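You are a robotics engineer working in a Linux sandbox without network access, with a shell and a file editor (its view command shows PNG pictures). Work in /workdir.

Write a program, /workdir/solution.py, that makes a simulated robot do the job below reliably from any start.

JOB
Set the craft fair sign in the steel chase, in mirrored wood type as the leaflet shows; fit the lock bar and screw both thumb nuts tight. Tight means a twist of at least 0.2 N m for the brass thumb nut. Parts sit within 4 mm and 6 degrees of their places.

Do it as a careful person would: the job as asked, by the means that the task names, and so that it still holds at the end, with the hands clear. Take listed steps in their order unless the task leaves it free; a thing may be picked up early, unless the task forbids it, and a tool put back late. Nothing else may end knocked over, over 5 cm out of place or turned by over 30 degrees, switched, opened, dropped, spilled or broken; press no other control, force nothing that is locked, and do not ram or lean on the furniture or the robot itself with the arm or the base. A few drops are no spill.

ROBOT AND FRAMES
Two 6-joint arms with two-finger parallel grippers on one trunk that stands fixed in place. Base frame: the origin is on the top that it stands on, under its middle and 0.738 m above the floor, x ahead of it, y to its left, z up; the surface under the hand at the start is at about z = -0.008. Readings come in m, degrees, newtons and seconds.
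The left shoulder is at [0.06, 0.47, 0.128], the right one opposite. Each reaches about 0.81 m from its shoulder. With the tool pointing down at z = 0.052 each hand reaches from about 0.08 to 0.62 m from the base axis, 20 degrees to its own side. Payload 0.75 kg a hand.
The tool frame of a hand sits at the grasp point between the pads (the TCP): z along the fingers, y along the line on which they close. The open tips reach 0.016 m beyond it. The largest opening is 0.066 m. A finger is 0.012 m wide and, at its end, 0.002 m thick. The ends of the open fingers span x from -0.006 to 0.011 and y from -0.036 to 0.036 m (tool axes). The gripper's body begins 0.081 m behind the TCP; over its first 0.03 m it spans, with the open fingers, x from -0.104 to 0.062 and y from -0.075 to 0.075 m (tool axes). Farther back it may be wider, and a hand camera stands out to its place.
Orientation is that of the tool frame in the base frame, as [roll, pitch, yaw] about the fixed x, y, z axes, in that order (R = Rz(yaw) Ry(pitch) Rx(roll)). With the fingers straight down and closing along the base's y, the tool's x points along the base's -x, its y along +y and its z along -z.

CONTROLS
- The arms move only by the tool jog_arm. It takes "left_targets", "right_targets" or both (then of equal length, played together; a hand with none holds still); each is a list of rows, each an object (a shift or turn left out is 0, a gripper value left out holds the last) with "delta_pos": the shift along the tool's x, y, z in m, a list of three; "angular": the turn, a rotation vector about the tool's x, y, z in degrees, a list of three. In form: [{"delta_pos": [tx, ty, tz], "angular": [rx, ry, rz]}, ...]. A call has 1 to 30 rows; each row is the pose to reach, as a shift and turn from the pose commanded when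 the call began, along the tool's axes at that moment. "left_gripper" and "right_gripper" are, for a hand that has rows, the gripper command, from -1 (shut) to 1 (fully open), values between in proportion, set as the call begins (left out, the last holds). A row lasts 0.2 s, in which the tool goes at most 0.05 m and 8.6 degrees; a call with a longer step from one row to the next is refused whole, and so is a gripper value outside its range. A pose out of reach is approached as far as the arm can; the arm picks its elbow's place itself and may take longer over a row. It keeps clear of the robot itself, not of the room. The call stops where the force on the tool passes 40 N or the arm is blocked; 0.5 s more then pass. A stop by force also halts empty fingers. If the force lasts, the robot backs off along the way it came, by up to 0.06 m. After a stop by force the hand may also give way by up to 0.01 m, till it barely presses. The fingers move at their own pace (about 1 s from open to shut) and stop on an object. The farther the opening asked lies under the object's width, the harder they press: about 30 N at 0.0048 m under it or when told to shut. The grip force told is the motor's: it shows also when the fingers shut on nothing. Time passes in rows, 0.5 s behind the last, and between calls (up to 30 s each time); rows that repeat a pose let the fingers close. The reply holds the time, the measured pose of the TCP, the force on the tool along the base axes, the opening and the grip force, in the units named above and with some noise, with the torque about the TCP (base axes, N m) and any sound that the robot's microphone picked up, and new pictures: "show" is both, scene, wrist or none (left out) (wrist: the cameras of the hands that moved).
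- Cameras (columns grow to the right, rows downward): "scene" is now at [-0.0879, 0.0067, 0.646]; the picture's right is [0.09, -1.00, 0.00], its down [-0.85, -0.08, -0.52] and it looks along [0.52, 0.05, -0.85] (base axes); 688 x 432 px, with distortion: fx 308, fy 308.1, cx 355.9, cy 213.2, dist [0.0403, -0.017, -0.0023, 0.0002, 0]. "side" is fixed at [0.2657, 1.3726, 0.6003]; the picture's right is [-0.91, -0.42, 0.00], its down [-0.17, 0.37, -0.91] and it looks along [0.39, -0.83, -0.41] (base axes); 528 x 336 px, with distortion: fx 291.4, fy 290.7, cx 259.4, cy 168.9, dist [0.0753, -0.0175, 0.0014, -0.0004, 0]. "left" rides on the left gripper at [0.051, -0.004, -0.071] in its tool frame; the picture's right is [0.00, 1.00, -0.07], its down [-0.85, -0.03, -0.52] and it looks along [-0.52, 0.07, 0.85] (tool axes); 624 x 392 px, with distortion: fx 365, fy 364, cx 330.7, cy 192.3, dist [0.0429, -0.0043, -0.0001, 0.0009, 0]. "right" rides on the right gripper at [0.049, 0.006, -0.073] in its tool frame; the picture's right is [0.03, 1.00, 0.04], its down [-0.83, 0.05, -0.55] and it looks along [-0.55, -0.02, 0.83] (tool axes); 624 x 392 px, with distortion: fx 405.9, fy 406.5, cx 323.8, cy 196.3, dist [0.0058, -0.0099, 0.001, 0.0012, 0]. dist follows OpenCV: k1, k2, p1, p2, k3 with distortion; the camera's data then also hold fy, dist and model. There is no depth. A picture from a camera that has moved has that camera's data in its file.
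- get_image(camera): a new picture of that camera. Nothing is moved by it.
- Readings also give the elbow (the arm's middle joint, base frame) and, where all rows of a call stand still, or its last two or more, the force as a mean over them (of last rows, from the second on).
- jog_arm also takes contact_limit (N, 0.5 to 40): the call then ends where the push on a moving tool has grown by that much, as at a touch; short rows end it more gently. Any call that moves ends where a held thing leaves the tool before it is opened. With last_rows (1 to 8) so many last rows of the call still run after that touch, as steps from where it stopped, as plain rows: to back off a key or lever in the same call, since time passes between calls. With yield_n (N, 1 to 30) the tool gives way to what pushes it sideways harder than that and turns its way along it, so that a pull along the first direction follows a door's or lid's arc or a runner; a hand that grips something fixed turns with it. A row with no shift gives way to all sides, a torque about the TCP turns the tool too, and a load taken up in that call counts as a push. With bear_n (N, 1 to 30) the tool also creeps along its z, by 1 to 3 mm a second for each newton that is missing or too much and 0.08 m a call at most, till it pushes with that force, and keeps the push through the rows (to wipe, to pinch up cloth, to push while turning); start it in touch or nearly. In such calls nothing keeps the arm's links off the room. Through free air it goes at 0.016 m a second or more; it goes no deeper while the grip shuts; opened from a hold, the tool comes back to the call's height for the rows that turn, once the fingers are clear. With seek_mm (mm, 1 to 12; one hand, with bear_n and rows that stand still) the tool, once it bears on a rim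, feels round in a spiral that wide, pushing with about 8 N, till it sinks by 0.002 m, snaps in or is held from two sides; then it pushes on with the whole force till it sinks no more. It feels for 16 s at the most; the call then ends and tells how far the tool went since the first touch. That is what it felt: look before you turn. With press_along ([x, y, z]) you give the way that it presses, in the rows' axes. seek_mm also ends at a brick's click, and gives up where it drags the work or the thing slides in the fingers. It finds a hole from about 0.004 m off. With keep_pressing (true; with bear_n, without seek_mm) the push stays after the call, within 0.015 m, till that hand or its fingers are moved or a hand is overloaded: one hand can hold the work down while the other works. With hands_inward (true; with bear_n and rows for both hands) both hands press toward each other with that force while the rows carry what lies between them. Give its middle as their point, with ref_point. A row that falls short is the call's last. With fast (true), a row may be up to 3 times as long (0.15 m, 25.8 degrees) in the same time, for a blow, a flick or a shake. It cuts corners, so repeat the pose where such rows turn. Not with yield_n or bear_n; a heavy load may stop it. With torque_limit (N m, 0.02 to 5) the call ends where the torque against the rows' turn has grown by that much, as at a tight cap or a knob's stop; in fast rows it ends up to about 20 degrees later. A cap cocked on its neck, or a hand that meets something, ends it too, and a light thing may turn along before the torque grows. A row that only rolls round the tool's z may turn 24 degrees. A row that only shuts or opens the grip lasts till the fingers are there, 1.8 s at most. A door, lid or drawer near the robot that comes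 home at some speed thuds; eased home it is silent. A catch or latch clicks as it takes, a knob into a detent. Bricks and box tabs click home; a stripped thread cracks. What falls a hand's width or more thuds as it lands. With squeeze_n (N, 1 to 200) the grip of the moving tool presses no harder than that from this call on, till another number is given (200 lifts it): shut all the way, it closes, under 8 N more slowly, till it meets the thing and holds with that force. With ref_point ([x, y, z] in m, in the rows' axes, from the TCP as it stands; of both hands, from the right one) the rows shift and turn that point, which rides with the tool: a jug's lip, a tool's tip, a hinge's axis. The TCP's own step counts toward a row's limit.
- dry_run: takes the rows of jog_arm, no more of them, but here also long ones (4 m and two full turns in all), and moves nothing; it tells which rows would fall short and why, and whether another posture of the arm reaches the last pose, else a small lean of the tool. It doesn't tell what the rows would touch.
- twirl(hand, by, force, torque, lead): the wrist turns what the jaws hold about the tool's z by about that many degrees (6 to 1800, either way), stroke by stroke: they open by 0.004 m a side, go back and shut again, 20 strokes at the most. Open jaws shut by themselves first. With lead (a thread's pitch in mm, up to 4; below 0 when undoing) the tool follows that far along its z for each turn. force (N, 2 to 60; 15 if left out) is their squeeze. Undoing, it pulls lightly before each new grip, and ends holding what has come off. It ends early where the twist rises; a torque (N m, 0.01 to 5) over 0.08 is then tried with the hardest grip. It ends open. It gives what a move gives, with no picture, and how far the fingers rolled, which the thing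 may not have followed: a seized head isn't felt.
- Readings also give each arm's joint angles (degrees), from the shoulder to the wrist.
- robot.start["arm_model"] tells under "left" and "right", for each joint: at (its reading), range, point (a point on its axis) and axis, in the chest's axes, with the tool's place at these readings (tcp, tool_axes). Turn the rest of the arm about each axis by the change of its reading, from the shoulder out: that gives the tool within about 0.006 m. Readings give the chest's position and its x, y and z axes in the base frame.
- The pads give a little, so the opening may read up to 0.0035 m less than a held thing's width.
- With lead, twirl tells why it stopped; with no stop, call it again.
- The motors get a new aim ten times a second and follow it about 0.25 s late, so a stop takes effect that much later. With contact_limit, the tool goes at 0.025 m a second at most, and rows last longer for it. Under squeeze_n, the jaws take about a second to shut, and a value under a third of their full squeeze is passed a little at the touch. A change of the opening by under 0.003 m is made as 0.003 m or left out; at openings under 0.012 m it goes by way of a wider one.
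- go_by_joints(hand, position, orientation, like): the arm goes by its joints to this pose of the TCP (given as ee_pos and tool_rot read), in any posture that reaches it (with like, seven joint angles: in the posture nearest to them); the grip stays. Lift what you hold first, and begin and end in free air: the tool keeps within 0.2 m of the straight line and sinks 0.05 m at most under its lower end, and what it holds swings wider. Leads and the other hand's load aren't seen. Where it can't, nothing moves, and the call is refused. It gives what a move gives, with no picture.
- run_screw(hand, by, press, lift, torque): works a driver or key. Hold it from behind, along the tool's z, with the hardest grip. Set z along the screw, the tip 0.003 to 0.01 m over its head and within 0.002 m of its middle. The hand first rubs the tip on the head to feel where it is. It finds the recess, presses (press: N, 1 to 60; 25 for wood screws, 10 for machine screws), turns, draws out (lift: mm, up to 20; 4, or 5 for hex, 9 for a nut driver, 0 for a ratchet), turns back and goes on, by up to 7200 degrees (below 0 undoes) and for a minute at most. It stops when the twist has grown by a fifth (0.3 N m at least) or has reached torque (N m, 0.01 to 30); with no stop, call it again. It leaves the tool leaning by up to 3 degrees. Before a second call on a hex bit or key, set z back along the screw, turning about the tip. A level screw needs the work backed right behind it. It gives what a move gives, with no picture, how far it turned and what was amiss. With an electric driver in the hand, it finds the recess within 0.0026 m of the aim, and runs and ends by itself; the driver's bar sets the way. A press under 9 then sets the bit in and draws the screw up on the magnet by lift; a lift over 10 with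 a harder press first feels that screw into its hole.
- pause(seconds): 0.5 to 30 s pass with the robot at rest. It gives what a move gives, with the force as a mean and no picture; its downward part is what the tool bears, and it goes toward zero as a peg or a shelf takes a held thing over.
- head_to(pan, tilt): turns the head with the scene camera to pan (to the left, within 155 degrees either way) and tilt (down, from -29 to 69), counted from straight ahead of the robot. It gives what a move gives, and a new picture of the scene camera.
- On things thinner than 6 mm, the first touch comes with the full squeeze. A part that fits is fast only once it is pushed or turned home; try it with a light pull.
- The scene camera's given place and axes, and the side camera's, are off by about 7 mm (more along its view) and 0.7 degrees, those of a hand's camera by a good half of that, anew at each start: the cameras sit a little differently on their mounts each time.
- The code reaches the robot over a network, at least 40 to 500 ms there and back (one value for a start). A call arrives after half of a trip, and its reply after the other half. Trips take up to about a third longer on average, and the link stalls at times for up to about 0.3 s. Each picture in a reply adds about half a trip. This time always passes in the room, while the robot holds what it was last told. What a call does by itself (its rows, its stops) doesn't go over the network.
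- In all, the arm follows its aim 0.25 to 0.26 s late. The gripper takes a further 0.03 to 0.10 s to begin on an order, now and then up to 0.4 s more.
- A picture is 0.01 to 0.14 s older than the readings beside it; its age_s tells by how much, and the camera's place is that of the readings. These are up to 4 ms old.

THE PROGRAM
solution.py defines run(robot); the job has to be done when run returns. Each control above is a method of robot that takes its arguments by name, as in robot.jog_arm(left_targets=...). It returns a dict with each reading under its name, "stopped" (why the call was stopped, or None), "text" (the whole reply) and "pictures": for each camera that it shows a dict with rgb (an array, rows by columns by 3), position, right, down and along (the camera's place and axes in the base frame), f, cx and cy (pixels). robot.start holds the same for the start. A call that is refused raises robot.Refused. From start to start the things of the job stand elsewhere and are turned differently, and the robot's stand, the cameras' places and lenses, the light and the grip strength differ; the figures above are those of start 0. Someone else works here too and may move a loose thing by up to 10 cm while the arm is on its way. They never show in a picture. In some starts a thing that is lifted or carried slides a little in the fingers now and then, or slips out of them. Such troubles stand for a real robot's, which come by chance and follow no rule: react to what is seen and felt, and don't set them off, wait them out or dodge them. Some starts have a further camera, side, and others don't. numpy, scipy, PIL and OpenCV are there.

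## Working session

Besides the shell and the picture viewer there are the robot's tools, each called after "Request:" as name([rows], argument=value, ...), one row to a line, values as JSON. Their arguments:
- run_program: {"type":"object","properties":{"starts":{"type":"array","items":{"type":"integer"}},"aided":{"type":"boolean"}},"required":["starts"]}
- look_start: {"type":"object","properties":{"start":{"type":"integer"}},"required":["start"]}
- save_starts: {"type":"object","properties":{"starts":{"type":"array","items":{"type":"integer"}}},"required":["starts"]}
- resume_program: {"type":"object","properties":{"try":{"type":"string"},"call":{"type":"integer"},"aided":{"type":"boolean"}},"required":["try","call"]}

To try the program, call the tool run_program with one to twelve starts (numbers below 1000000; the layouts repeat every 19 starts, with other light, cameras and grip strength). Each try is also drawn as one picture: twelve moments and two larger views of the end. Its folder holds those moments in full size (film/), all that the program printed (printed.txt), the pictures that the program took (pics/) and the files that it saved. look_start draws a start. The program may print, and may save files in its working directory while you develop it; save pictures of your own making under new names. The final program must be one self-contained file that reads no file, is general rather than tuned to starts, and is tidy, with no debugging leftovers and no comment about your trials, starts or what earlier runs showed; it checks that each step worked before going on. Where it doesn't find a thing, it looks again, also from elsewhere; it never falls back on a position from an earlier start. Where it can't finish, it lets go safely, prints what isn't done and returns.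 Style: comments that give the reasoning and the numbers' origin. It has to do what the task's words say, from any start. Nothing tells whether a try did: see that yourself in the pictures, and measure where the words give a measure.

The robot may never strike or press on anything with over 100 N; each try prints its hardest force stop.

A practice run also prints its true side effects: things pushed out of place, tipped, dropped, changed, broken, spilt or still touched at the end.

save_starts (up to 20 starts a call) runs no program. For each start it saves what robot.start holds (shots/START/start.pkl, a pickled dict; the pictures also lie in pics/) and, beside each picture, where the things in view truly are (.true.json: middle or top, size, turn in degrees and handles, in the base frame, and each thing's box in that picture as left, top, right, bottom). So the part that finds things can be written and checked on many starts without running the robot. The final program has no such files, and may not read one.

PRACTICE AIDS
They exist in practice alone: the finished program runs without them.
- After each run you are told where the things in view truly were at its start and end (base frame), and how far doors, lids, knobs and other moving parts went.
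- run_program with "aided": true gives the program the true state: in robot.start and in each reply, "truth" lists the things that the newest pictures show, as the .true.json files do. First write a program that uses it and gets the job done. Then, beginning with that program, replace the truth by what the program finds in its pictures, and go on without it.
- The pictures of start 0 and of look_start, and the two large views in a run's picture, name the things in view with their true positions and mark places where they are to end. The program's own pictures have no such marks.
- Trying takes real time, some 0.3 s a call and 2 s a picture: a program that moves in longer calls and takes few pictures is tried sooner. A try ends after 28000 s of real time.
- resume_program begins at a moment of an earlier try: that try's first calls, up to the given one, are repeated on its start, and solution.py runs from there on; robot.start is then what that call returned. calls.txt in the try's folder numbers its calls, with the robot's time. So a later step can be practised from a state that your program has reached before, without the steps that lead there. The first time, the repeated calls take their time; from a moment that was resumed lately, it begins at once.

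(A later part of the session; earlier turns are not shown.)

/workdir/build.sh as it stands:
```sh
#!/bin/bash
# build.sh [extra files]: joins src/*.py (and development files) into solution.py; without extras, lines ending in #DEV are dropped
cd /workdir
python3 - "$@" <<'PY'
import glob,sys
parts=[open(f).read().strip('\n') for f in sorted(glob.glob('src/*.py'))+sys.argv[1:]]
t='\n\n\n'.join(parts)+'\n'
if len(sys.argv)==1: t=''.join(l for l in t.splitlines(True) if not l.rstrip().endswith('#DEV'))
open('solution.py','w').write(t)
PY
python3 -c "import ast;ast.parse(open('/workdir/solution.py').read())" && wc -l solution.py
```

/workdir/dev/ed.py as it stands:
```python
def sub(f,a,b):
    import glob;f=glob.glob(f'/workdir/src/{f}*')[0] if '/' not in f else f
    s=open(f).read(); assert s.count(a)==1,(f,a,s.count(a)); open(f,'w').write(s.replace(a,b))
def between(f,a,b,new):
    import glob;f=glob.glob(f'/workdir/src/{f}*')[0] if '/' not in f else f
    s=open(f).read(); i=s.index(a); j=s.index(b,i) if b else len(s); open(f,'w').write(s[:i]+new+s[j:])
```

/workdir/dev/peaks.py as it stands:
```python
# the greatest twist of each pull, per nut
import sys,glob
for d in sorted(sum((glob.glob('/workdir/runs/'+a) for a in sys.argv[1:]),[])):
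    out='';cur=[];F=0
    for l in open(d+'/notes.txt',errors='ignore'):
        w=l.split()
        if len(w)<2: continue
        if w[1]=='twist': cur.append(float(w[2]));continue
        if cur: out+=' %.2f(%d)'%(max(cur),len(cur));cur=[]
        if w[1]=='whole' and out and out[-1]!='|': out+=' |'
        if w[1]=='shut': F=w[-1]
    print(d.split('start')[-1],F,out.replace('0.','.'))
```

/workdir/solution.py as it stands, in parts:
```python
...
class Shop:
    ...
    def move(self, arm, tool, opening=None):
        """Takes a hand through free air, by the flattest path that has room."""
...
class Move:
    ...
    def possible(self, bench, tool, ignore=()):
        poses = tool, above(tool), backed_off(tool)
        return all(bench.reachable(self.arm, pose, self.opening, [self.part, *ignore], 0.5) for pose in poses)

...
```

```bash
cd /workdir && cat src/72_handle.py; grep -l "left the tool" runs/046_*/calls.txt; cat v/mc0.txt | head -60
```

```text
# ------------------------------------------------------------------------------------------------
# Taking parts and putting them down
# ------------------------------------------------------------------------------------------------

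# Tilted by more than this, the gripper's body would come down to the bench.
MOST_TILT = 38
# These get the hand past a neighbour or a joint's limit where it needn't turn a part over.
SMALL_TILTS = (0, 10, -10, 20, -20)


@dataclass(eq=False)
class Move:
    """A way to take a part: the tool's pose and the part's width there, and the part's pose to be.

    If that is in the chase, the chase is given too.
    """

    arm: Arm
    part: Part
    tool: np.ndarray
    width: float
    target: np.ndarray = None
    chase: Part = None

    def __post_init__(self):
        # The part's pose in the tool frame: as planned at first, later as seen.
        self.grip = inverse(self.tool) @ self.part.pose
        self.seat = self.chase and inverse(self.chase.pose) @ self.target
        self.opening = self.width + 12

    def there(self, offset=0):
        """The tool's pose that holds the part at its target, or shifted from it."""
        return moved(self.target, offset) @ inverse(self.grip)

    @property
    def error(self):
        """How far the held part is from its target."""
        return gap(self.target, self.arm.pose @ self.grip)[:3]

    @property
    def holds(self):
        # The pads give by up to 3.5 mm.
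        return -4.5 < self.arm.opening - self.width < 1.5

    def possible(self, bench, tool, ignore=()):
        poses = tool, above(tool), backed_off(tool)
        return all(bench.reachable(self.arm, pose, self.opening, [self.part, *ignore], 0.5) for pose in poses)

    def viewpoint(self, bench):
        """The pose for a close look. Some cameras sit so that the hand has to keep back to have all in view."""
        tool = backed_off(self.tool)
        _, down, along = carry(inverse(tool @ self.arm.locator.mount) @ self.tool, FINGERTIP)
        # The pictures end at 0.47 or more above their middle, and a block takes up 0.15 of that.
        back = tool @ shift(max(0, -0.3 * along - down), 0, 0)
        return back if bench.reachable(self.arm, back, self.opening) else tool

    @property
    def cost(self):
        """Tilt is bad, and so are joints near their limits and, a little, a long way to the part."""
        joints = [self.arm.rough_joints(tool) for tool in (self.tool, self.there())]
        cramped = max(0, 12 - min(map(joint_room, joints)))
        return angle(self.tool[:3, 2], -Z) + cramped + abs(joints[0] - self.arm.joints).max() / 60


def above(tool, least=42):
    """Lifted to where a held part passes 10 mm or more over the type and the studs."""
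    return moved(tool, max(least, 76 - tool[2, 3]) * Z)


def backed_off(tool):
    """As high as above, but drawn back along the fingers, so that the camera still sees their place."""
    return tool @ shift(0, 0, (above(tool)[2, 3] - tool[2, 3]) / tool[2, 2])


def tool_at(point, closing, tilt):
    """The tool with its fingertips at a point, as steep as the closing line allows, then tilted."""
    forward = unit(closing * closing[2] - Z)
    return frame(np.c_[np.cross(closing, forward), closing, forward], point) @ turn(Y, tilt) @ shift(*-FINGERTIP)


def resting(part, axes, spot):
    """The part with these axes on the bench, its middle over a spot."""
    posed = replace(part, pose=frame(axes, 0))
    return replace(part, pose=frame(axes, spot - (*posed.middle[:2], posed.body()[:, 2].min())))


def toppled(part):
    """The part as it will lie on the board when it is let go."""
    axes = part.pose[:3, :3].T
    up = axes[2] if part.lean < part.shape.rights_itself else max((*axes, *-axes), key=lambda axis: axis[2])
    return resting(part, aligned(part.pose, up, Z)[:3, :3], part.middle * (1, 1, 0))


def free_spots(bench, part):
    spots = lattice(np.r_[30 - BOARD, 0], np.r_[BOARD - 30, 0], 15)
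    return spots[np.min([other.distance(spots + 5 * Z) for other in bench.parts if other is not part], axis=0) > 40]


def lies_free(bench, part):
    body = part.body(20)
    return (abs(body[:, :2]) < BOARD).all() and all(other.distance(body).min() > 15 for other in bench.parts)


def rightings(bench, arms, part):
    """Ways to take a part, the easiest first, each with the axes at which to let go of it.

    A part that lies face down gets as far as its side. One that is hemmed in beside the board may
    have to be lifted onto the board as it lies.
    """
    ways = []
    tilts = np.linspace(-MOST_TILT, MOST_TILT, 7)
    # The fingertips reach just past the part's middle, but in the chase they stay above the rail.
    depth = -3 if bench.chase.distance(part.middle) < 15 else 2
    for arm, (line, width), flip, tilt in itertools.product(arms, part.shape.grips, (1, -1), tilts):
        closing = flip * part.pose[:3, :3] @ line
        if abs(closing[2]) > 0.75:
            continue
        move = Move(arm, part, tool_at(part.middle, closing, tilt) @ shift(0, 0, depth), part.scale * width)
        # As a last resort the fingers open by just 3 mm a side, a mm more than a hand stops off its aim.
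        if cramped := not move.possible(bench, move.tool):
            move.opening = move.width + 6
            if not move.possible(bench, move.tool):
                continue
        if part.lean > 60 and ground(part.middle) < 0:
            ways.append((2000 * cramped + 1000 + abs(tilt), move, part.pose[:3, :3]))
        back, across = -move.tool[:3, 2], np.cross(closing, part.pose[:3, 2])
        for up in (across, -across) if part.lean > 120 else (part.pose[:3, 2],):
            short = max(0, angle(back, up) - MOST_TILT - 0.5)
            if short < part.shape.rights_itself:
                up = spin(unit(np.cross(up, back)) * short * DEGREE) @ up
                cost = max(angle(back, Z), angle(back, up)) + 2 * short + replace(move, target=part.pose).cost / 2
                ways.append((2000 * cramped + cost, move, aligned(part.pose, up, Z)[:3, :3]))
    return [way[1:] for way in sorted(ways, key=lambda way: way[0])]


def staging_move(shop, part, goal, onward):
    """A way to put a part down face up on a free spot, from where onward has a move for it.

    That rights a part that leans or lies on its side, and hands one over to the other arm.
    """
    bench, spots = shop.bench, free_spots(shop.bench, part)
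    fetcher = min(shop.arms, key=lambda arm: arm.stretch(goal))
    rest = copy.copy(bench)
    rest.strike(part)
    for move, axes in rightings(bench, shop.arms, part):
        # A good spot is near the way, and from 250 to 510 mm before the shoulders of both arms.
        costs = norm(spots - goal, axis=1) + 1.2 * norm(spots - part.middle, axis=1)
        costs += sum(np.maximum(abs(arm.stretch(spots) - 380) - 130, 0) ** 2 / 8 for arm in (move.arm, fetcher))
        for yaw, spot in itertools.product(sorted(range(-180, 180, 30), key=abs), spots[np.argsort(costs)[:48:3]]):
            lain = resting(part, spin(Z * yaw * DEGREE) @ axes, spot)
            move.target = lain.pose
            fits = lies_free(rest, lain) and move.possible(rest, move.there())
            if fits and (lain.lean > 60 or onward(rest, toppled(lain))):
                return move
    raise Stuck(f"no hand can take the {part.shape.name} where it lies")


def look_closer(shop, part):
    """From afar, how a small part leans or lies can't be told for sure. Gives it as seen from close by."""
    if part.lean < 8 or part.shape is BAR:
        return part
    views = shop.look_round(part)
    shop.bench.strike(part)
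    shop.bench.note_small_parts(views, shop.base)
    return next((other for other in shop.bench.of(part.shape) if norm(other.middle - part.middle) < 20), None)


def approach(shop, part, plan):
    """Brings a hand over a part and gives the move planned from a close look; None if it is gone."""
    move = plan()
    for attempt in range(4):
        arm, before = move.arm, copy.copy(part)
        note('move', part.shape.name, part.middle.round(), round(part.lean), arm.name, bool(move.chase), move.target[:3, 3].round(), 'tilt', round(angle(move.tool[:3, 2], -Z)), round(angle(move.there()[:3, 2], -Z)))  #DEV
        shop.travel(arm, move.viewpoint(shop.bench), FULL_OPENING)
        view = arm.look()
        if shop.bench.chase.distance(part.middle) < 20:
            shop.bench.recheck_chase(view)
        if not shop.bench.recheck(part, view):
            note('  GONE')  #DEV
            shop.bench.misses.append(move.tool)
            return None
        if attempt and max(apart(before.pose, part.pose)) < 3:
            # Of two ways that are about as good, each may seem the better one from the other's place.
            move.tool = moved(move.tool, (part.middle - before.middle) * (1, 1, 0))
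            return move
        move = plan()
        if move.arm is arm and max(apart(arm.pose, move.viewpoint(shop.bench))) < 16:
            return move
    return None


def take(shop, *moves):
    """Grips a part with one hand or both; False, with the hands lifted again, if that fails."""
    rig, arms = shop.rig, [move.arm for move in moves]
    rig.grip(arms, moves[0].opening)
    down = rig.glide({move.arm: [move.tool @ shift(0, 0, -18), move.tool] for move in moves})
    note('  down', *[six(gap(m.tool, m.arm.pose))[:3] for m in moves])  #DEV
    # A hand that stays some mm short has come down on something.
    if down and all(gap(move.tool, move.arm.pose)[2] < 4 for move in moves):
        rig.settle({move.arm: move.tool for move in moves}, 1.2, under=4)
        rig.grip(arms, 0)
        note('  shut', *[f'{m.arm.opening - m.width:.1f} {six(gap(m.tool, m.arm.pose))[:3]} {rig.reply[m.arm.name + "_grasp_force"]}' for m in moves])  #DEV
        if all(move.holds for move in moves):
            shop.held = moves
            return True
    note('  MISSED')  #DEV
    shop.bench.misses += [move.tool for move in moves]
    let_go(shop, *moves)
    return False


def let_go(shop, *moves):
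    shop.held = ()
    shop.rig.grip([move.arm for move in moves], max(move.opening for move in moves))
    shop.rig.glide({move.arm: [backed_off(move.arm.pose)] for move in moves}, 8)


def check_grip(shop, move):
    """Measures the part in the fingers, and the chase in the same picture; False if it isn't held."""
    if not move.holds:
        note('  SLIPPED OUT', move.arm.opening)  #DEV
        return False
    if move.part.shape is BAR:
        # Held by its middle it shows just two edges, which don't tell how far away it is.
        return True
    view = move.arm.look()
    held = seen_again(replace(move.part, pose=move.arm.pose @ move.grip), view)
    note('  held', held and six(gap(move.grip, inverse(move.arm.pose) @ held.pose)), held and held.support)  #DEV
    if not held:
        # To put it on a free spot, the planned grip is good enough.
        return not move.chase
    move.part.pose, move.grip = held.pose, inverse(move.arm.pose) @ held.pose
    if move.chase:
        shop.bench.recheck_chase(view, move.part)
        move.target = move.chase.pose @ move.seat
    return True


def bring(shop, move):
    """Carries the gripped part to above its target; False if it got out of hand on the way."""
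    shop.bench.strike(move.part)
    lifted = move.arm.glide(above(move.tool), pace=8) and move.holds
    return lifted and shop.travel(move.arm, above(move.there())) and check_grip(shop, move)


def slip_on(shop, moves, rise, depth):
    """Lowers each hand's hole by depth over its stud, whose top is rise above the move's target.

    The studs' chamfer takes up 1 mm. Under pressure the soft joints would jump by more than that,
    so a part that lands on a stud's top is lifted again for a new aim.
    """
    rig = shop.rig
    for attempt in range(12):
        rig.glide({move.arm: [move.there((rise + 3.5) * Z)] for move in moves}, 4)
        if not all(check_grip(shop, move) for move in moves):
            return False
        # From the fourth try on the aim spirals outward, in case the pictures mislead.
        aside = 0.4 * np.sqrt(max(0, attempt - 2)) * turn(Z, 137 * attempt)[:3, 0]
        rig.settle({move.arm: move.there(aside + (rise + 2) * Z) for move in moves}, 0.45)
        note('  over stud', *[m.error - rise * Z for m in moves])  #DEV
        rig.glide({move.arm: [moved(move.arm.pose, aside + (rise - depth) * Z - move.error)] for move in moves}, 2)
        note('  on stud', *[m.error - rise * Z for m in moves])  #DEV
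        # A part that was pushed up in the fingers would pass for one that sank.
        if not all(check_grip(shop, move) for move in moves if move.error[2] < rise - 2.3):
            return False
        moves = [move for move in moves if move.error[2] > rise - 2.3 or norm(move.error[:2]) > 3]
        if not moves:
            return True
    return False


def release(shop, move):
    """Lets go of a part at its target and looks where it has come to lie; gives the picture.

    The bar and a block whose sign wasn't read take more than one picture, so they are sought anew.
    """
    let_go(shop, move)
    part, view = move.part, move.arm.look()
    part.pose = move.target
    if move.chase:
        shop.bench.recheck_chase(view, part)
    else:
        part.pose = toppled(part).pose
    if not part.unread and part.shape is not BAR:
        shop.bench.recheck(part, view)
    note('  placed', part in shop.bench.parts, six(gap(move.target, part.pose)))  #DEV
    return view


def stage(shop, move):
    if take(shop, move) and bring(shop, move):
        # A leaning part has to touch the board, or it slides off the lower finger and tips the wrong way.
        move.arm.glide(move.there(-2 * Z), pace=4)
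        release(shop, move)


def fetch(shop, part, goal, direct):
    """Grips a part for the move that direct gives for it, and gives that move.

    If there is none, the part is put down where there will be one, and None is given.
    """
    move = approach(shop, part, lambda: direct(shop.bench, part) or staging_move(shop, part, goal, direct))
    if move and not move.chase:
        stage(shop, move)
    return move if move and move.chase and take(shop, move) else None


def set_down_poses(bench, move):
    """The tool's poses that hold a part, turned as it is, just over a free spot; the nearest first."""
    spots, hand = free_spots(bench, move.part), move.arm.pose
    for height, spot in itertools.product((2, 6, 12), spots[np.argsort(norm(spots - hand[:3, 3], axis=1))[:120]]):
        lain = resting(move.part, (hand @ move.grip)[:3, :3], spot + height * Z)
        if lies_free(bench, lain) and move.possible(bench, lain.pose @ inverse(move.grip)):
            yield lain.pose @ inverse(move.grip)


def put_away(shop):
    """Frees the hands after a move that failed. What is still in them is let go just over the bench."""
    moves, bench = shop.held, shop.bench
    if not moves:
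        return
    note('  PUT AWAY', [m.arm.opening for m in moves])  #DEV
    for move in moves:
        bench.strike(move.part)
    if moves[0].part.shape is NUT and norm(moves[0].error) < 3:
        # Its thread may have taken, and would lift the chase.
        let_go(shop, *moves)
        return
    shop.rig.glide({move.arm: [above(move.arm.pose, 0)] for move in moves})
    if all(move.arm.opening < 6 for move in moves):
        shop.held = ()
        return
    if len(moves) == 2:
        shop.rig.glide({move.arm: [above(move.tool), moved(move.tool, 2 * Z)] for move in moves})
    else:
        tool = next(set_down_poses(bench, moves[0]), moves[0].tool)
        shop.travel(moves[0].arm, above(tool))
        moves[0].arm.glide(tool, pace=4)
    let_go(shop, *moves)
chase [-40.38   0.83  -0.16] [10.08 11.75  2.94] bar [-131.38  -10.18    1.22] [ 6.9  24.73  2.68] board [11.48 47.75  2.95  0.04]
0 0s ok
1 16s ok
2 0s ok
3 1s ok
4 0s ok
5 1s ok
6 1s ok
7 1s ok
8 1s ok
9 1s ok
10 0s ok
11 0s ok
12 1s ok
13 1s ok
14 1s ok
15 17s ok
16 2s ok
17 1s ok
18 27s ok
19 6s ok
20 0s ok
21 0s ok
22 0s ok
23 1s ok
24 0s ok
25 0s ok
26 1s ok
27 0s ok
28 0s ok
29 1s ok
30 1s ok
31 1s ok
32 1s ok
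33 1s ok
34 1s ok
35 0s ok
36 1s ok
37 1s ok
38 1s ok
39 6s ok
40 1s ok
41 1s ok
42 1s ok
43 1s ok
44 1s ok
45 0s ok
46 1s ok
47 1s ok
48 1s ok
49 1s ok
50 1s ok
51 1s ok
52 0s ok
53 1s ok
54 1s ok
55 1s ok
56 1s ok
57 1s ok
58 1s ok
```

```bash
cd /workdir && python3 - <<'E'
exec(open('dev/ed.py').read())
sub('72','''        # As a last resort the fingers open by just 3 mm a side, a mm more than a hand stops off its aim.
        if cramped := not move.possible(bench, move.tool):
            move.opening = move.width + 6
            if not move.possible(bench, move.tool):
                continue
''','''        if not move.possible(bench, move.tool):
            continue
''')
sub('72','2000 * cramped + 1000 + abs(tilt)','1000 + abs(tilt)')
sub('72','2000 * cramped + cost','cost')
E
./build.sh; awk 'length>120' solution.py | wc -l; grep -n "note(" solution.py; sed -n 1,620p solution.py
```

```text
2639 solution.py
0
1570:    def note(self, part):
1582:                self.note(replace(found, packed=False))
1601:                self.note(part)
1631:            self.note(part)
2540:            bench.note(before)
"""Sets the craft fair sign: ten blocks of wood type, the lock bar and two thumb nuts.

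The arms' readings are off by millimetres and degrees, the line of type has 3 mm of play and the
bar 0.3 mm. So all is measured with the hands' cameras against the grid printed on the work board:
each picture tells where the hand truly is, and outlines fitted to the pictures tell where the
parts are, on the bench and in the fingers.

Lengths are in mm and poses are 4 x 4 matrices. Unless told otherwise they are in the board's
frame: origin in the middle of its top, x away from the robot, y to the left, z up.
"""

import contextlib
import copy
import functools
import itertools
from dataclasses import dataclass, replace

import cv2
import numpy as np
from scipy.ndimage import gaussian_filter1d
from scipy.spatial.transform import Rotation


# ------------------------------------------------------------------------------------------------
# Geometry
# ------------------------------------------------------------------------------------------------

X, Y, Z = np.eye(3)
DEGREE = np.pi / 180
norm, inverse = np.linalg.norm, np.linalg.inv


def frame(axes, origin):
    pose = np.eye(4)
    pose[:3, :3], pose[:3, 3] = axes, origin
    return pose


def shift(x, y, z):
    return frame(np.eye(3), (x, y, z))


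def spin(vector):
    return cv2.Rodrigues(np.array(vector, float))[0]


def turn(axis, degrees):
    return frame(spin(axis * degrees * DEGREE), 0)


def carry(pose, points):
    """Points given in a pose's own axes, in the frame that the pose is given in."""
    return np.asarray(points, float) @ pose[:3, :3].T + pose[:3, 3]


def moved(pose, offset):
    return frame(pose[:3, :3], pose[:3, 3] + offset)


def nudge(pose, step):
    """A step is a shift and a turn (radians) about the pose's own origin, in the parent's axes."""
    return frame(spin(step[3:6]) @ pose[:3, :3], pose[:3, 3] + step[:3])


def gap(start, end):
    """The step from one pose to another."""
    rotation = Rotation.from_matrix(end[:3, :3] @ start[:3, :3].T)
    return np.r_[end[:3, 3] - start[:3, 3], rotation.as_rotvec()]


def apart(one, other):
    """The distance and the angle, in degrees, between two poses."""
    step = gap(one, other)
    return norm(step[:3]), norm(step[3:]) / DEGREE


def unit(vectors):
    return vectors / np.maximum(norm(vectors, axis=-1, keepdims=True), 1e-12)


def angle(one, other):
    return np.arccos(np.clip(unit(one) @ unit(other), -1, 1)) / DEGREE


def aligned(pose, direction, wanted):
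    """The pose turned the shortest way about its origin so that a direction becomes another."""
    return nudge(pose, np.r_[0, 0, 0, unit(np.cross(direction, wanted)) * angle(direction, wanted) * DEGREE])


def box_distance(points, low, high):
    """How far points lie outside a box; negative inside."""
    beyond = np.maximum(low - points, points - high)
    return norm(np.maximum(beyond, 0), axis=-1) + np.minimum(beyond.max(axis=-1), 0)


def lattice(low, high, spacing):
    """Points that fill a box, its faces and corners included."""
    steps = [np.linspace(a, b, int(np.ceil((b - a) / spacing)) + 1) for a, b in zip(low, high)]
    return np.array(list(itertools.product(*steps)))


def sample_lines(lines, spacing):
    """Points along straight lines, clear of the corners, and the lines' directions there."""
    points, tangents = [], []
    for start, end in np.array(lines, float):
        count = max(1, int(norm(end - start) / spacing))
        points.append(np.linspace(start, end, count + 2)[1:-1])
        tangents.append(np.tile(unit(end - start), (count, 1)))
    return np.vstack(points), np.vstack(tangents)


def sample_circle(centre, radius, count, sense=1):
    """Points round a circle and its tangents, anticlockwise as seen from above (sense 1) or below (-1)."""
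    around = np.linspace(0, 2 * np.pi, count, endpoint=False)
    outward = np.c_[np.cos(around), np.sin(around), np.zeros(count)]
    return centre + radius * outward, np.cross(sense * Z, outward)


# ------------------------------------------------------------------------------------------------
# The arms' build
# ------------------------------------------------------------------------------------------------

# Link lengths as robot.start["arm_model"] gives them. Joints are counted from the shoulder out
# (waist, shoulder, elbow, forearm roll, wrist pitch, hand roll) and are in degrees.
UPPER_ARM = np.array([59.55, 0, 300])
FOREARM = 300
HAND = 199.7
# Inside the joints' ranges, and clear of the straight elbow and wrist, where the arm locks up.
JOINT_LOW = np.array([-165, -60, 30, -120, 20, -165])
JOINT_HIGH = np.array([165, 65, 165, 120, 119, 165])


class Linkage:
    """The ideal arm in the robot's base frame. Side is 1 for the left arm, -1 for the right."""

    def __init__(self, side):
        self.sense = -side
        self.shoulder = np.array([60, 470 * side, 128.0])

    def chain(self, joints):
        """The tool's pose, and each joint's axis and a point on it."""
        roll = self.sense * Z
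        links = zip(joints, (roll, Y, Y, roll, Y, roll), (0 * Z, UPPER_ARM, FOREARM * Z, 0 * Z, 0 * Z, HAND * Z))
        rotation, place, axes, pivots = np.eye(3), self.shoulder, [], []
        for joint, axis, link in links:
            axes.append(rotation @ axis)
            pivots.append(place)
            rotation = rotation @ spin(axis * joint * DEGREE)
            place = place + rotation @ link
        return frame(rotation, place), np.array(axes), np.array(pivots)

    def tool(self, joints):
        return self.chain(joints)[0]

    def joints(self, tool):
        """The joints for a pose, elbow up. A pose out of reach gives a straight elbow."""
        wrist = tool[:3, 3] - HAND * tool[:3, 2] - self.shoulder
        upper, crank = norm(UPPER_ARM), np.arctan2(UPPER_ARM[0], UPPER_ARM[2])
        bend = np.arccos(np.clip((wrist @ wrist - upper**2 - FOREARM**2) / (2 * upper * FOREARM), -1, 1))
        lean = np.arctan2(norm(wrist[:2]), wrist[2])
        lean -= np.arctan2(FOREARM * np.sin(bend), upper + FOREARM * np.cos(bend))
        waist = np.arctan2(wrist[1], wrist[0])
        rest = (spin(Z * waist) @ spin(Y * (lean + bend))).T @ tool[:3, :3]
        return np.degrees([
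            self.sense * waist, lean - crank, bend + crank,
            self.sense * np.arctan2(rest[1, 2], rest[0, 2]),
            np.arccos(np.clip(rest[2, 2], -1, 1)),
            self.sense * np.arctan2(rest[2, 1], -rest[2, 0])])

    def loads(self, joints):
        """The torque of the arm's weight on each joint in N m, with some 8 N for each link."""
        tool, axes, pivots = self.chain(joints)
        ends = np.vstack([pivots[1:4], tool[:3, 3]])
        levers = (ends[1:] + ends[:-1])[:, None] / 2 - pivots
        carried = np.arange(6) <= np.array([[1], [2], [4]])
        return ((np.cross(levers, -0.008 * Z) * axes).sum(axis=2) * carried).sum(axis=0)

    @staticmethod
    def friction(joints):
        """How far each joint sags from its command, and how far it trails it when it moves.

        Both are read minus commanded angles, fitted to the level reach of the two links in m.
        """
        upper = (spin(Y * joints[1] * DEGREE) @ UPPER_ARM)[0] / 1000
        fore = FOREARM / 1000 * np.sin((joints[1] + joints[2]) * DEGREE)
        sag = np.array([0, 2.8 * upper + 2.1 * fore, 1.4 * fore, 0, 0, 0])
        trail = np.array([0.18, 0.2 + 1.9 * abs(upper + fore / 2), 0.43, 0.17, 0.25, 0.17])
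        return sag, trail


def joint_room(joints):
    """How many degrees are left to the nearest limit; negative beyond it."""
    return min((joints - JOINT_LOW).min(), (JOINT_HIGH - joints).min())


# ------------------------------------------------------------------------------------------------
# Pictures, and fitting outlines to them
# ------------------------------------------------------------------------------------------------

# A finger in the tool frame, from its outline in the hand's pictures: the end of its pad runs
# between these two x at z = TIP, and its edges lead back from there in these directions.
TIP = 16
PAD_X = (-2.03, 7.62)
PAD_MIDDLE = sum(PAD_X) / 2
TIP_THICKNESS = 2.62
INNER_EDGE = np.array([-0.362, 0.101, -1])
OUTER_EDGE = np.array([0.2, 0.437, -1])


def finger_corners(opening, side):
    """The corners of one finger's outline as its camera sees it, from the outer edge to the inner."""
    outer = np.array([PAD_X[1], opening / 2 + TIP_THICKNESS, TIP])
    inner = np.array([PAD_X[0], opening / 2, TIP])
    corners = [outer + 30 * OUTER_EDGE, outer, outer - TIP_THICKNESS * Y, inner, inner + 40 * INNER_EDGE]
    return np.array(corners) * (1, side, 1)


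def pick(image, pixels):
    """The image's values at an array of pixels (rows x columns x 2)."""
    pixels = pixels.astype(np.float32)
    return cv2.remap(image, pixels[..., 0], pixels[..., 1], cv2.INTER_LINEAR)


def disc(size):
    return cv2.getStructuringElement(cv2.MORPH_ELLIPSE, (size, size))


class View:
    """A picture of a hand's camera, freed of distortion and colour cast, with the readings that came with it."""

    def __init__(self, picture, reading, opening, balance):
        self.reading, self.opening = reading, opening
        self.focal = np.array([picture["f"], picture.get("fy", picture["f"])])
        self.centre = np.array([picture["cx"], picture["cy"]])
        lens = np.vstack([np.c_[np.diag(self.focal), self.centre], Z])
        distortion = np.array(picture.get("dist", np.zeros(5)), float)
        raw = np.asarray(picture["rgb"], np.float32)
        self.rgb = cv2.undistort(raw, lens, distortion) * balance
        inside = cv2.undistort(np.ones_like(raw[..., 0]), lens, distortion) > 0.99
        self.free = cv2.erode(inside.astype(np.uint8), disc(7), borderValue=0)
        axes = Rotation.from_matrix(np.c_[picture["right"], picture["down"], picture["along"]]).as_matrix()
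        # In the tool frame at first, and in the board's once the picture has been located.
        self.camera = inverse(reading) @ frame(axes, 1000 * np.array(picture["position"]))

    @property
    def eye(self):
        return self.camera[:3, 3]

    def tint(self):
        """The logarithms of green and of blue over red, which light and shade leave alone."""
        logarithm = np.log(cv2.GaussianBlur(self.rgb, (0, 0), 1.5) + 4)
        return logarithm[..., 1:] - logarithm[..., :1]

    def showing(self, rgb):
        """The same view with another image."""
        view = copy.copy(self)
        view.rgb = rgb.astype(np.float32)
        return view

    def project(self, points):
        local = (points - self.eye) @ self.camera[:3, :3]
        return local[..., :2] / np.maximum(local[..., 2:], 1) * self.focal + self.centre

    def rays(self, pixels):
        flat = (np.asarray(pixels) - self.centre) / self.focal
        return flat @ self.camera[:3, :2].T + self.camera[:3, 2]

    def hit(self, pixels, height):
        """Where the pixels' rays meet a level plane."""
        rays = self.rays(pixels)
        return self.eye + rays * (height - self.eye[2]) / np.minimum(rays[..., 2:], -1e-3)

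    def at(self, image, points):
        return pick(image, self.project(np.atleast_2d(points))[:, None])[:, 0]

    def shows(self, points):
        return self.at(self.free, points) > 0

    def mask_fingers(self):
        """Takes the fingers out of the free part of the picture; the camera is in the tool frame."""
        for side in (1, -1):
            corners = self.project(finger_corners(self.opening, side))
            corners[0] += 900 * unit(corners[0] - corners[1])
            corners[-1] += 900 * unit(corners[-1] - corners[-2])
            cv2.fillPoly(self.free, [corners.round().astype(np.int32)], 0)
            cv2.polylines(self.free, [corners.round().astype(np.int32)], True, 0, 9)

    def profiles(self, points, tangents, offsets):
        """The picture across an outline: its pixels, their normals (to its right) and the colours."""
        pixels = self.project(points)
        along = unit(self.project(points + 0.1 * tangents) - pixels)
        normals = along[:, ::-1] * (-1, 1)
        across = pixels[:, None] + offsets[:, None] * normals[:, None]
        return pixels, normals, np.mean([pick(self.rgb, across + k * along[:, None]) for k in (-1.5, 0, 1.5)], axis=0)

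    def edges(self, points, tangents, rising, reach):
        """The best edge within so many pixels of each point: its pixel, normal and weight (0 to 1).

        Where rising is set, the picture has to get brighter toward the right of the outline.
        """
        offsets = np.arange(-reach - 2, reach + 2.01, 0.5)
        pixels, normals, colours = self.profiles(points, tangents, offsets)
        change = 2 * gaussian_filter1d(colours, 1.6, axis=1, order=1, mode="nearest")
        steep = np.where(rising[:, None], change.sum(axis=2) / np.sqrt(3), norm(change, axis=2))
        merit = steep * np.exp(-0.5 * (offsets / reach) ** 2) * (abs(offsets) <= reach)
        merit *= pick(self.free, pixels[:, None] + offsets[:, None] * normals[:, None])
        offset, height = best_peaks(offsets, steep, merit)
        # At middle grey, grain makes steps of up to 1.5 levels a pixel, and from 6 on an edge counts
        # in full. In the shade less will do.
        height = height * 130 / (30 + np.clip(colours.mean(axis=(1, 2)), 0, 100))
        return pixels + offset[:, None] * normals, normals, np.clip((height - 1.5) / 4.5, 0, 1)

    def pulls(self, points, pixels, normals):
        """How many pixels points lie off their edges, and the pixels that a shift of 1 mm makes up."""
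        local = (points - self.eye) @ self.camera[:3, :3]
        scaled = normals * self.focal
        slope = np.c_[scaled, -(scaled * local[:, :2]).sum(axis=1) / local[:, 2]] / local[:, 2:]
        return ((pixels - self.project(points)) * normals).sum(axis=1), slope @ self.camera[:3, :3].T


def best_peaks(offsets, curves, merit):
    """The place and height of each curve's peak of greatest merit; the height is 0 if it has none."""
    left, middle, right = curves[:, :-2], curves[:, 1:-1], curves[:, 2:]
    merit = merit[:, 1:-1] * ((middle >= left) & (middle >= right))
    best = np.arange(len(curves)), merit.argmax(axis=1)
    between = (left - right)[best] / np.minimum((left - 2 * middle + right)[best], -1e-6) / 2
    place = offsets[best[1] + 1] + np.clip(between, -0.5, 0.5) * (offsets[1] - offsets[0])
    return place, middle[best] * (merit[best] > 0)


def robust_step(errors, slopes, weights, softness, stiffness, drift):
    """A least-squares step that gives little say to errors beyond softness (Cauchy weights).

    Stiffness holds the unknowns to their first guess, from which they have drifted so far. Returns
    the step and the information in the errors. Neighbouring points share their errors, so each
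    counts as if it were three times as rough as it is.
    """
    step = np.zeros(len(drift))
    for _ in range(5):
        say = weights / (softness**2 + (errors - slopes @ step) ** 2) / 9
        information = (slopes.T * say) @ slopes
        step = np.linalg.solve(information + stiffness, (slopes.T * say) @ errors - stiffness @ drift)
    return step, information


def camera_mount(views):
    """The camera's true pose in the tool frame, from the outline of the open fingers, if it fits.

    The given pose is off by some 4 mm and a third of a degree. The views have to show different
    things behind the fingers: in their upper quartile only the fingers stay dark and colourless.
    The first steps go by colour alone, as a lit facet of a finger makes an edge in the brightness.
    """
    stack = views[0].showing(np.percentile([view.rgb for view in views], 75, axis=0))
    colour = np.percentile([np.ptp(cv2.blur(view.rgb, (3, 3)), axis=2) for view in views], 75, axis=0)
    coloured = np.dstack(3 * [200 * np.clip(colour / np.median(colour), 0.25, 0.6)])
    given = stack.camera
    lines = []
    for side in (1, -1):
        corners = finger_corners(stack.opening, side)
        lines += [corners[k:k + 2][::side] for k in (0, 2, 3)]
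    points, tangents = sample_lines(lines, 1.4)
    stiffness = np.diag(np.repeat([4, 0.3 * DEGREE], 3) ** -2.0)
    for reach in (60, 40, 30, 20, 12, 8, 5, 3, 2, 2):
        view = stack.showing(coloured) if reach > 3 else stack
        pixels, normals, weights = view.edges(points, tangents, np.ones(len(points), bool), reach)
        errors, slopes = view.pulls(points, pixels, normals)
        slopes = -np.c_[slopes, np.cross(points - view.eye, slopes)]
        step, _ = robust_step(errors, slopes, weights, reach / 8, stiffness, gap(given, view.camera))
        stack.camera = nudge(stack.camera, step)
    return stack.camera if np.sum(weights * (abs(errors) < 1)) > 0.85 * np.sum(stack.shows(points)) else None


# ------------------------------------------------------------------------------------------------
# Where a hand truly is
# ------------------------------------------------------------------------------------------------

# The work board: half its size, half the size of its blue face, and the pitch of the grid, which
# has a crossing in the middle. The table lies one board's thickness lower.
BOARD = np.array([170, 430])
BLUE_FACE = np.array([164, 424])
PITCH = 50
TABLE = -12
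# The board's tint (see View.tint) in the mean of many cameras. Steel has none, and BLUE parts the two.
BOARD_TINT = (0.34, 0.62)
BLUE = 0.25


def colour_balance(views):
    """The factors for red, green and blue that undo a camera's colour cast.

    The board is the bluest thing in the views and takes up a quarter of them or more. Its own
    colour varies too, so only 0.7 of the difference is put down to the camera.
    """
    colours = np.log(np.vstack([cv2.blur(view.rgb, (5, 5))[::6, ::6].reshape(-1, 3) for view in views]) + 4)
    tints = colours[:, 1:] - colours[:, :1]
    board = tints[np.argsort(tints.sum(axis=1))[int(0.85 * len(tints)):int(0.95 * len(tints))]].mean(axis=0)
    balance = np.exp(np.r_[0, 0.7 * (BOARD_TINT - board)])
    return np.float32(balance / balance.mean())


def blue_mask(view):
    return ((view.tint[..., 1] > BLUE) & (view.tint[..., 0] > 0) & (view.rgb[..., 2] > 25)) * view.free


def grid_pixels(view):
    """Pixels in the middle of thin bright lines on blue, and the lines' directions."""
    blue = cv2.erode(blue_mask(view), disc(11)) > 0
    if not blue.any():
        return np.zeros((2, 0, 2))
    light = np.log(cv2.GaussianBlur(view.rgb @ np.float32([0.4, 0.45, 0.15]), (0, 0), 1.5) + 3)
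    dx, dy = (cv2.Sobel(light, -1, *order, scale=1 / 8) for order in ((1, 0), (0, 1)))
    dxx, dxy, dyy = (cv2.Sobel(light, -1, *order, scale=1 / 4) for order in ((2, 0), (1, 1), (0, 2)))
    across = np.arctan2(cv2.GaussianBlur(-2 * dxy, (0, 0), 1), cv2.GaussianBlur(dyy - dxx, (0, 0), 1)) / 2
    nx, ny = np.cos(across), np.sin(across)
    bend = dxx * nx * nx + 2 * dxy * nx * ny + dyy * ny * ny
    crest = -(dx * nx + dy * ny) / np.minimum(bend, -1e-9)
    ridge = blue & (bend < -3.5 * np.median(abs(bend[blue]))) & (abs(crest) < 0.6)
    _, labels, sizes, _ = cv2.connectedComponentsWithStats(ridge.astype(np.uint8))
    ridge &= (sizes[:, 2:4].max(axis=1) >= 12)[labels]
    normals = np.c_[nx[ridge], ny[ridge]]
    return np.argwhere(ridge)[:, ::-1] + crest[ridge, None] * normals, normals[:, ::-1] * (-1, 1)


class Locator:
    """Turns an arm's readings into true poses: a Kalman filter that each picture corrects.

    Its state is the board's place (x, y, z, turn), each joint's offset, each joint's give under
    load, a fixed step in the tool frame, and a local step for what these leave over, which fades
    as the hand moves on.
    """

    PLACE, OFFSETS, GIVE, FIXED, LOCAL = slice(0, 4), slice(4, 10), slice(10, 16), slice(16, 22), slice(22, 28)
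    SPREAD = np.r_[60, 60, 8, 5 * DEGREE, [2.2] * 6, 0.01, 0.12, 0.25, 0.6, 0.6, 0.01,
                   np.repeat([1, 0.3 * DEGREE, 0.9, 0.25 * DEGREE], 3)]

    def __init__(self, linkage):
        self.linkage = linkage
        self.state = np.zeros(len(self.SPREAD))
        # Till it has been seen, the board is taken to lie in the middle of what the arms reach.
        self.state[:2] = 370, 100
        self.covariance = None
        self.mount, self.balance, self.calibrated = None, 1, False
        self.last_reading = np.eye(4)

    @property
    def base(self):
        """The pose of the robot's base frame."""
        return self._base(self.state)

    def _base(self, state):
        return inverse(frame(spin(Z * state[self.PLACE][3]), state[self.PLACE][:3]))

    def _kept(self, reading):
        distance, degrees = apart(self.last_reading, reading)
        return 0.98 * np.exp(-distance / 200 - degrees / 90)

    def true_pose(self, reading, state=None):
        state = self.state if state is None else state
        joints = self.linkage.joints(reading)
        actual = joints + state[self.OFFSETS] + state[self.GIVE] * self.linkage.loads(joints)
        # Out of reach the ideal arm falls short of the reading; that remainder is kept.
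        remainder = inverse(self.linkage.tool(joints)) @ reading
        tool = self._base(state) @ self.linkage.tool(actual) @ nudge(remainder, state[self.FIXED])
        return nudge(tool, self._kept(reading) * state[self.LOCAL])

    def reading_for(self, pose):
        reading = inverse(self.base) @ pose
        for _ in range(3):
            reading = reading @ inverse(self.true_pose(reading)) @ pose
        return reading

    def _slopes(self, reading):
        pose = self.true_pose(reading)
        steps = [gap(pose, self.true_pose(reading, self.state + change)) for change in np.diag(self.SPREAD / 100)]
        return np.transpose(steps) * 100 / self.SPREAD

    def _forget(self, views):
        """The joints are off by degrees, but so that the fingertips are off by millimetres only."""
        slopes = np.vstack([self._slopes(view.reading)[:3] for view in views])
        slopes[:, self.PLACE] = 0
        self.covariance = np.linalg.inv(np.diag(self.SPREAD**-2.0) + slopes.T @ slopes / (7**2 * len(views)))

    def calibrate(self, views):
        """Locates views taken with open fingers; True if that worked.

        The first time, the camera's mount and colour cast and the board have to be found in them.
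        """
        if not self.calibrated:
            if len(views) < 3 or (mount := camera_mount(views)) is None:
                return False
            self.mount, balance = mount, colour_balance(views)
            for view in views:
                view.camera, view.rgb = mount, view.rgb * balance
                view.mask_fingers()
            views = sorted(views, key=lambda view: -blue_mask(view).sum(dtype=int))
            self._forget(views)
            located = [view for view in views if self.locate(view)]
            if len(located) < 2:
                return False
            # So far the origin is just some crossing of the grid. The edges of the blue face tell which.
            self.state[:3] = carry(inverse(self.base), self._middle(located))
            self._forget(views)
            self.balance, self.calibrated = balance, True
        for view in 2 * views:
            self.locate(view)
        return True

    @staticmethod
    def _middle(views):
        places, votes = [], []
        for view in views:
            rows, columns = 6 * np.argwhere(view.free[::6, ::6]).T
            places.append(view.hit(np.c_[columns, rows], 0)[:, :2])
            # Parts hide some of the board, so what isn't blue counts for less.
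            votes.append(np.where(blue_mask(view)[rows, columns], 1, -0.5))
        places, votes = np.vstack(places), np.concatenate(votes)
        crossings = lattice((-300, -600, 0), (300, 600, 0), PITCH)
        return max(crossings, key=lambda middle: votes[(abs(places - middle[:2]) < BLUE_FACE).all(axis=1)].sum())

    def locate(self, view):
        """Gives the view its camera's true pose and learns from it; False if it shows no grid."""
        kept = self._kept(view.reading)
        self.last_reading = view.reading
        self.state[self.LOCAL] *= kept
        self.covariance[self.LOCAL] *= kept
        self.covariance[:, self.LOCAL] *= kept
        self.covariance[self.LOCAL, self.LOCAL] += (1 - kept**2) * np.diag(self.SPREAD[self.LOCAL] ** 2)

        view.camera = self.mount
        view.mask_fingers()
        expected, slopes = self.true_pose(view.reading), self._slopes(view.reading)
        doubt = slopes @ self.covariance @ slopes.T
        found = self._match_grid(view, expected, doubt)
        if found:
            tool, information = found
            gain = self.covariance @ slopes.T
            for _ in range(3):
                self.state += gain @ np.linalg.solve(doubt, gap(self.true_pose(view.reading), tool))
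            self.covariance -= gain @ information @ np.linalg.solve(np.eye(6) + doubt @ information, gain.T)
            self.covariance = (self.covariance + self.covariance.T) / 2
        view.camera = self.true_pose(view.reading) @ self.mount
        return bool(found)

    def _match_grid(self, view, expected, doubt):
        """The tool's pose that puts the lines in the picture on the grid, and how sure it is."""
        pixels, along = grid_pixels(view)
        if len(pixels) < 60:
            return None
        view.camera = expected @ self.mount
        across = abs(view.hit(pixels + along, 0) - view.hit(pixels, 0))[:, :2].argmin(axis=1)
        stiffness = np.linalg.inv(doubt)

        def refine(tool, hold, softnesses):
            for softness in softnesses:
                view.camera = tool @ self.mount
                points = view.hit(pixels, 0)
                points += np.eye(3)[across] * (PITCH * np.round(points / PITCH) - points)
                normals = unit(view.project(points + np.eye(3)[1 - across]) - view.project(points))[:, ::-1] * (-1, 1)
                errors, slopes = view.pulls(points, pixels, normals)
                slopes = -np.c_[slopes, np.cross(points - tool[:3, 3], slopes)]
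                step, information = robust_step(errors, slopes, 1, softness, hold, gap(expected, tool))
                tool = nudge(tool, step)
            return tool, information, np.mean(abs(errors) < 1.2)

        tool = nudge(expected, self._coarse_step(view, expected, doubt, pixels, across))
        tool = refine(tool, np.linalg.inv(4 * doubt + np.diag([900, 900, 0, 0, 0, 0])), (6, 3, 1))[0]
        cells = [moved(tool, cell) for cell in lattice((-PITCH, -PITCH, 0), (PITCH, PITCH, 0), PITCH)]

        def surprise(pose):
            return gap(expected, pose) @ stiffness @ gap(expected, pose)

        tool, information, share = refine(min(cells, key=surprise), stiffness, (0.7, 0.5))
        return (tool, information) if share > 0.6 and surprise(tool) < 100 else None

    @staticmethod
    def _coarse_step(view, expected, doubt, pixels, across):
        """Tries many tilts and heights and keeps that at which the lines repeat best at the pitch."""
        steps = np.random.default_rng(0).multivariate_normal(np.zeros(6), 1.5 * doubt, 800)
        steps[:, :2] = 0
        rotations = Rotation.from_rotvec(steps[:, 3:]).as_matrix()
        some = slice(None, None, 1 + len(pixels) // 250)
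        eyes = (rotations @ (view.eye - expected[:3, 3]) + expected[:3, 3] + steps[:, :3])[..., None]
        rays = rotations @ view.rays(pixels[some]).T
        places = (eyes - rays * eyes[:, 2:] / rays[:, 2:])[:, :2]
        beats = (np.exp(2j * np.pi * places / PITCH) * np.eye(2)[across[some]].T).sum(axis=2)
        best = abs(beats).sum(axis=1).argmax()
        return np.r_[-np.angle(beats[best]) * PITCH / (2 * np.pi), steps[best, 2:]]


# ------------------------------------------------------------------------------------------------
# The parts
# ------------------------------------------------------------------------------------------------

# The line as the leaflet shows it, from left to right with the rail at the top. Type reads
# backward, so it prints CRAFT * FAIR. The leaflet's steps (FAIR, flower, CRAFT) run the same way.
LINE = "RIAF*TFARC"

# All sizes below are measured in close pictures. A set is larger or smaller by some percent as a
# whole; that scale is measured on the chase.
BLOCK_LENGTH, BLOCK_WOOD, BLOCK_TOP = 34, 19.5, 22
BLOCK_WIDTHS = {"R": 26.5, "I": 13.15, "A": 28.3, "F": 20.85, "*": 31.2, "T": 22.7, "C": 24.6}
# In the chase's frame x points to the rail and y to the start of the line.
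CHASE_HALF = (39.65, 181.3)
PLATE_TOP, RAIL_TOP, RAIL_FACE, END_BLOCK_FACE, SLOT_END = 8.7, 18.3, 21.4, -10.9, 122.85
STUD_X, STUD_Y, STUD_TOP, STUD_RADIUS = -24.35, 162.5, 31.15, 3
BAR_HALF, BAR_TOP, BAR_HOLE = (10.42, 179.45), 11.3, 3.3
# The nut's width is over the ridges of its knurl; its radius is that of the mean outline. It stands
# on a plain boss.
NUT_WIDTH, NUT_RADIUS, NUT_TOP, NUT_HOLE, BOSS_RADIUS, BOSS_TOP = 23.3, 11.25, 15, 3.08, 7.7, 4.5


def arc(middle, radii, first, last):
    return [(middle + radii[0] * np.cos(a), radii[1] * np.sin(a)) for a in np.radians(np.linspace(first, last, 17))]


def petals():
    petal = ((-30, 8.4), (-19, 11.1), (-12, 12.7), (-5, 13.7), (5, 13.7), (12, 12.7), (19, 11.1))
    return [(-r * np.sin((a + k) * DEGREE), r * np.cos((a + k) * DEGREE)) for k in range(0, 360, 60) for a, r in petal]
```

```bash
cd /workdir && grep -c -E "SLIPPED|MISSED|PUT AWAY|GONE" runs/046_*/notes.txt; ls runs/046_start333001; tail -5 runs/046_start333001/calls.txt | cut -c1-300; python3 dev/peaks.py '046_*'
```

```text
runs/046_start333001/notes.txt:0
runs/046_start333102/notes.txt:0
runs/046_start333203/notes.txt:0
runs/046_start333304/notes.txt:0
runs/046_start333405/notes.txt:0
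runs/046_start333506/notes.txt:0
runs/046_start333607/notes.txt:1
runs/046_start333708/notes.txt:0
runs/046_start333809/notes.txt:1
runs/046_start333910/notes.txt:0
runs/046_start334011/notes.txt:1
runs/046_start334112/notes.txt:0
calls.txt
film
film.png
last.pkl
notes.txt
pics
printed.txt
rec.pkl
solution.py
672 1679.5 s jog_arm
673 1682.3 s jog_arm
674 1683.1 s jog_arm
675 1690.0 s jog_arm
676 1692.2 s jog_arm
333001 23.1  .35(14) .40(7) .38(4) .37(6) | .35(9) .36(6) .33(6) .29(7) .38(5) |
333102 20.0  .36(8) .38(7) .37(6) .29(6) | .37(6) .35(7) .40(6) .37(6) |
333203 25.8  .43(12) | .28(6) .39(6) .43(3) |
333304 33.2  .38(8) .47(5) | .37(11) .43(6) |
333405 23.2  .30(6) .38(7) .29(6) .32(6) | .26(10) .29(6) .34(7) .32(5) .34(6) .30(6) |
333506 32.8  .50(8) | .51(12) |
333607 32.8  .46(6) | .43(9) |
333708 33.2  .46(12) | .45(10) |
333809 33.0  .47(9) | .49(14) |
333910 33.4  .44(8) | .42(4) |
334011 27.2  .37(6) .46(3) | .37(6) .42(5) |
334112 33.6  .44(12) | .42(11) |
```

```bash
cd /workdir && grep -n -B3 -A6 -E "SLIPPED|MISSED|PUT AWAY|GONE" runs/046_*/notes.txt | cut -c1-220; grep -n "cramped" solution.py
```

```text
runs/046_start333607/notes.txt-54-128   placed True [ 0.33  0.8  -0.   -0.    0.    0.06]
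runs/046_start333607/notes.txt-55-128   off 4 [-0.32 -0.58 -0.    0.05] [-0.29 -1.1  -0.    0.32] [-0.37 -1.22 -0.    0.07]
runs/046_start333607/notes.txt-56-128 move letter T [-137.  372.   11.] 0 left True [-62. -11.   9.] tilt 0 0
runs/046_start333607/notes.txt:57:131   GONE
runs/046_start333607/notes.txt-58-133 search [-144.  370.    0.]
runs/046_start333607/notes.txt-59-133 move letter T [-105.  301.   11.] 0 left True [-62. -11.   9.] tilt 0 0
runs/046_start333607/notes.txt-60-137   down [-0.19  1.   -0.44]
runs/046_start333607/notes.txt-61-138   shut -1.2 [-0.17  1.23 -0.73] 33.1
runs/046_start333607/notes.txt-62-141   held [-0.48 -0.04 -0.06  0.22 -0.01 -0.04] 0.88
runs/046_start333607/notes.txt-63-141   chase [0.12 0.43 0.03] 0.82 153
--
runs/046_start333809/notes.txt-4-42 balance [0.99 1.01 1.  ]
runs/046_start333809/notes.txt-5-42 survey 1.05 IAARTFF*CR 2 1
runs/046_start333809/notes.txt-6-42 move letter R [-142.  363.   12.] 0 left True [ -7. 117.   9.] tilt 0 0
runs/046_start333809/notes.txt:7:45   GONE
runs/046_start333809/notes.txt-8-47 search [-142.  362.    0.]
runs/046_start333809/notes.txt-9-47 move letter R [-87. 367.  12.] 0 left True [ -7. 117.   9.] tilt 0 0
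runs/046_start333809/notes.txt-10-51   down [ 0.19  0.91 -0.13]
runs/046_start333809/notes.txt-11-52   shut -1.0 [ 0.17  1.   -0.13] 33.3
runs/046_start333809/notes.txt-12-56   held [-1.65 -0.12  2.3   0.13  0.71 -0.09] 0.78
runs/046_start333809/notes.txt-13-56   chase [ 0.11 -0.08 -0.  ] 0.75 63
--
runs/046_start334011/notes.txt-89-193   placed True [-0.21 -0.    0.   -0.    0.    0.03]
runs/046_start334011/notes.txt-90-193   off 6 [-0.44 -0.88 -0.    0.18] [-0.06  0.04 -0.    0.24] [-0.22 -0.12  0.    0.07]
runs/046_start334011/notes.txt-91-193 move letter A [  32. -360.   12.] 0 right True [-41. -40.   9.] tilt 20 20
runs/046_start334011/notes.txt:92:197   GONE
runs/046_start334011/notes.txt-93-199 search [   6. -350.    0.]
runs/046_start334011/notes.txt-94-201 search [  62. -354.    0.]
runs/046_start334011/notes.txt-95-201 move letter A [ 114. -322.   12.] 0 right True [-41. -40.   9.] tilt 20 20
runs/046_start334011/notes.txt-96-205   down [-0.71 -0.51 -0.87]
runs/046_start334011/notes.txt-97-206   shut -1.0 [-0.71 -0.61 -1.37] 26.9
runs/046_start334011/notes.txt-98-210   held [ 1.31 -0.21 -1.06  0.4  -0.05  0.28] 0.78
1880:        cramped = max(0, 12 - min(map(joint_room, joints)))
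1881:        return angle(self.tool[:3, 2], -Z) + cramped + abs(joints[0] - self.arm.joints).max() / 60
```

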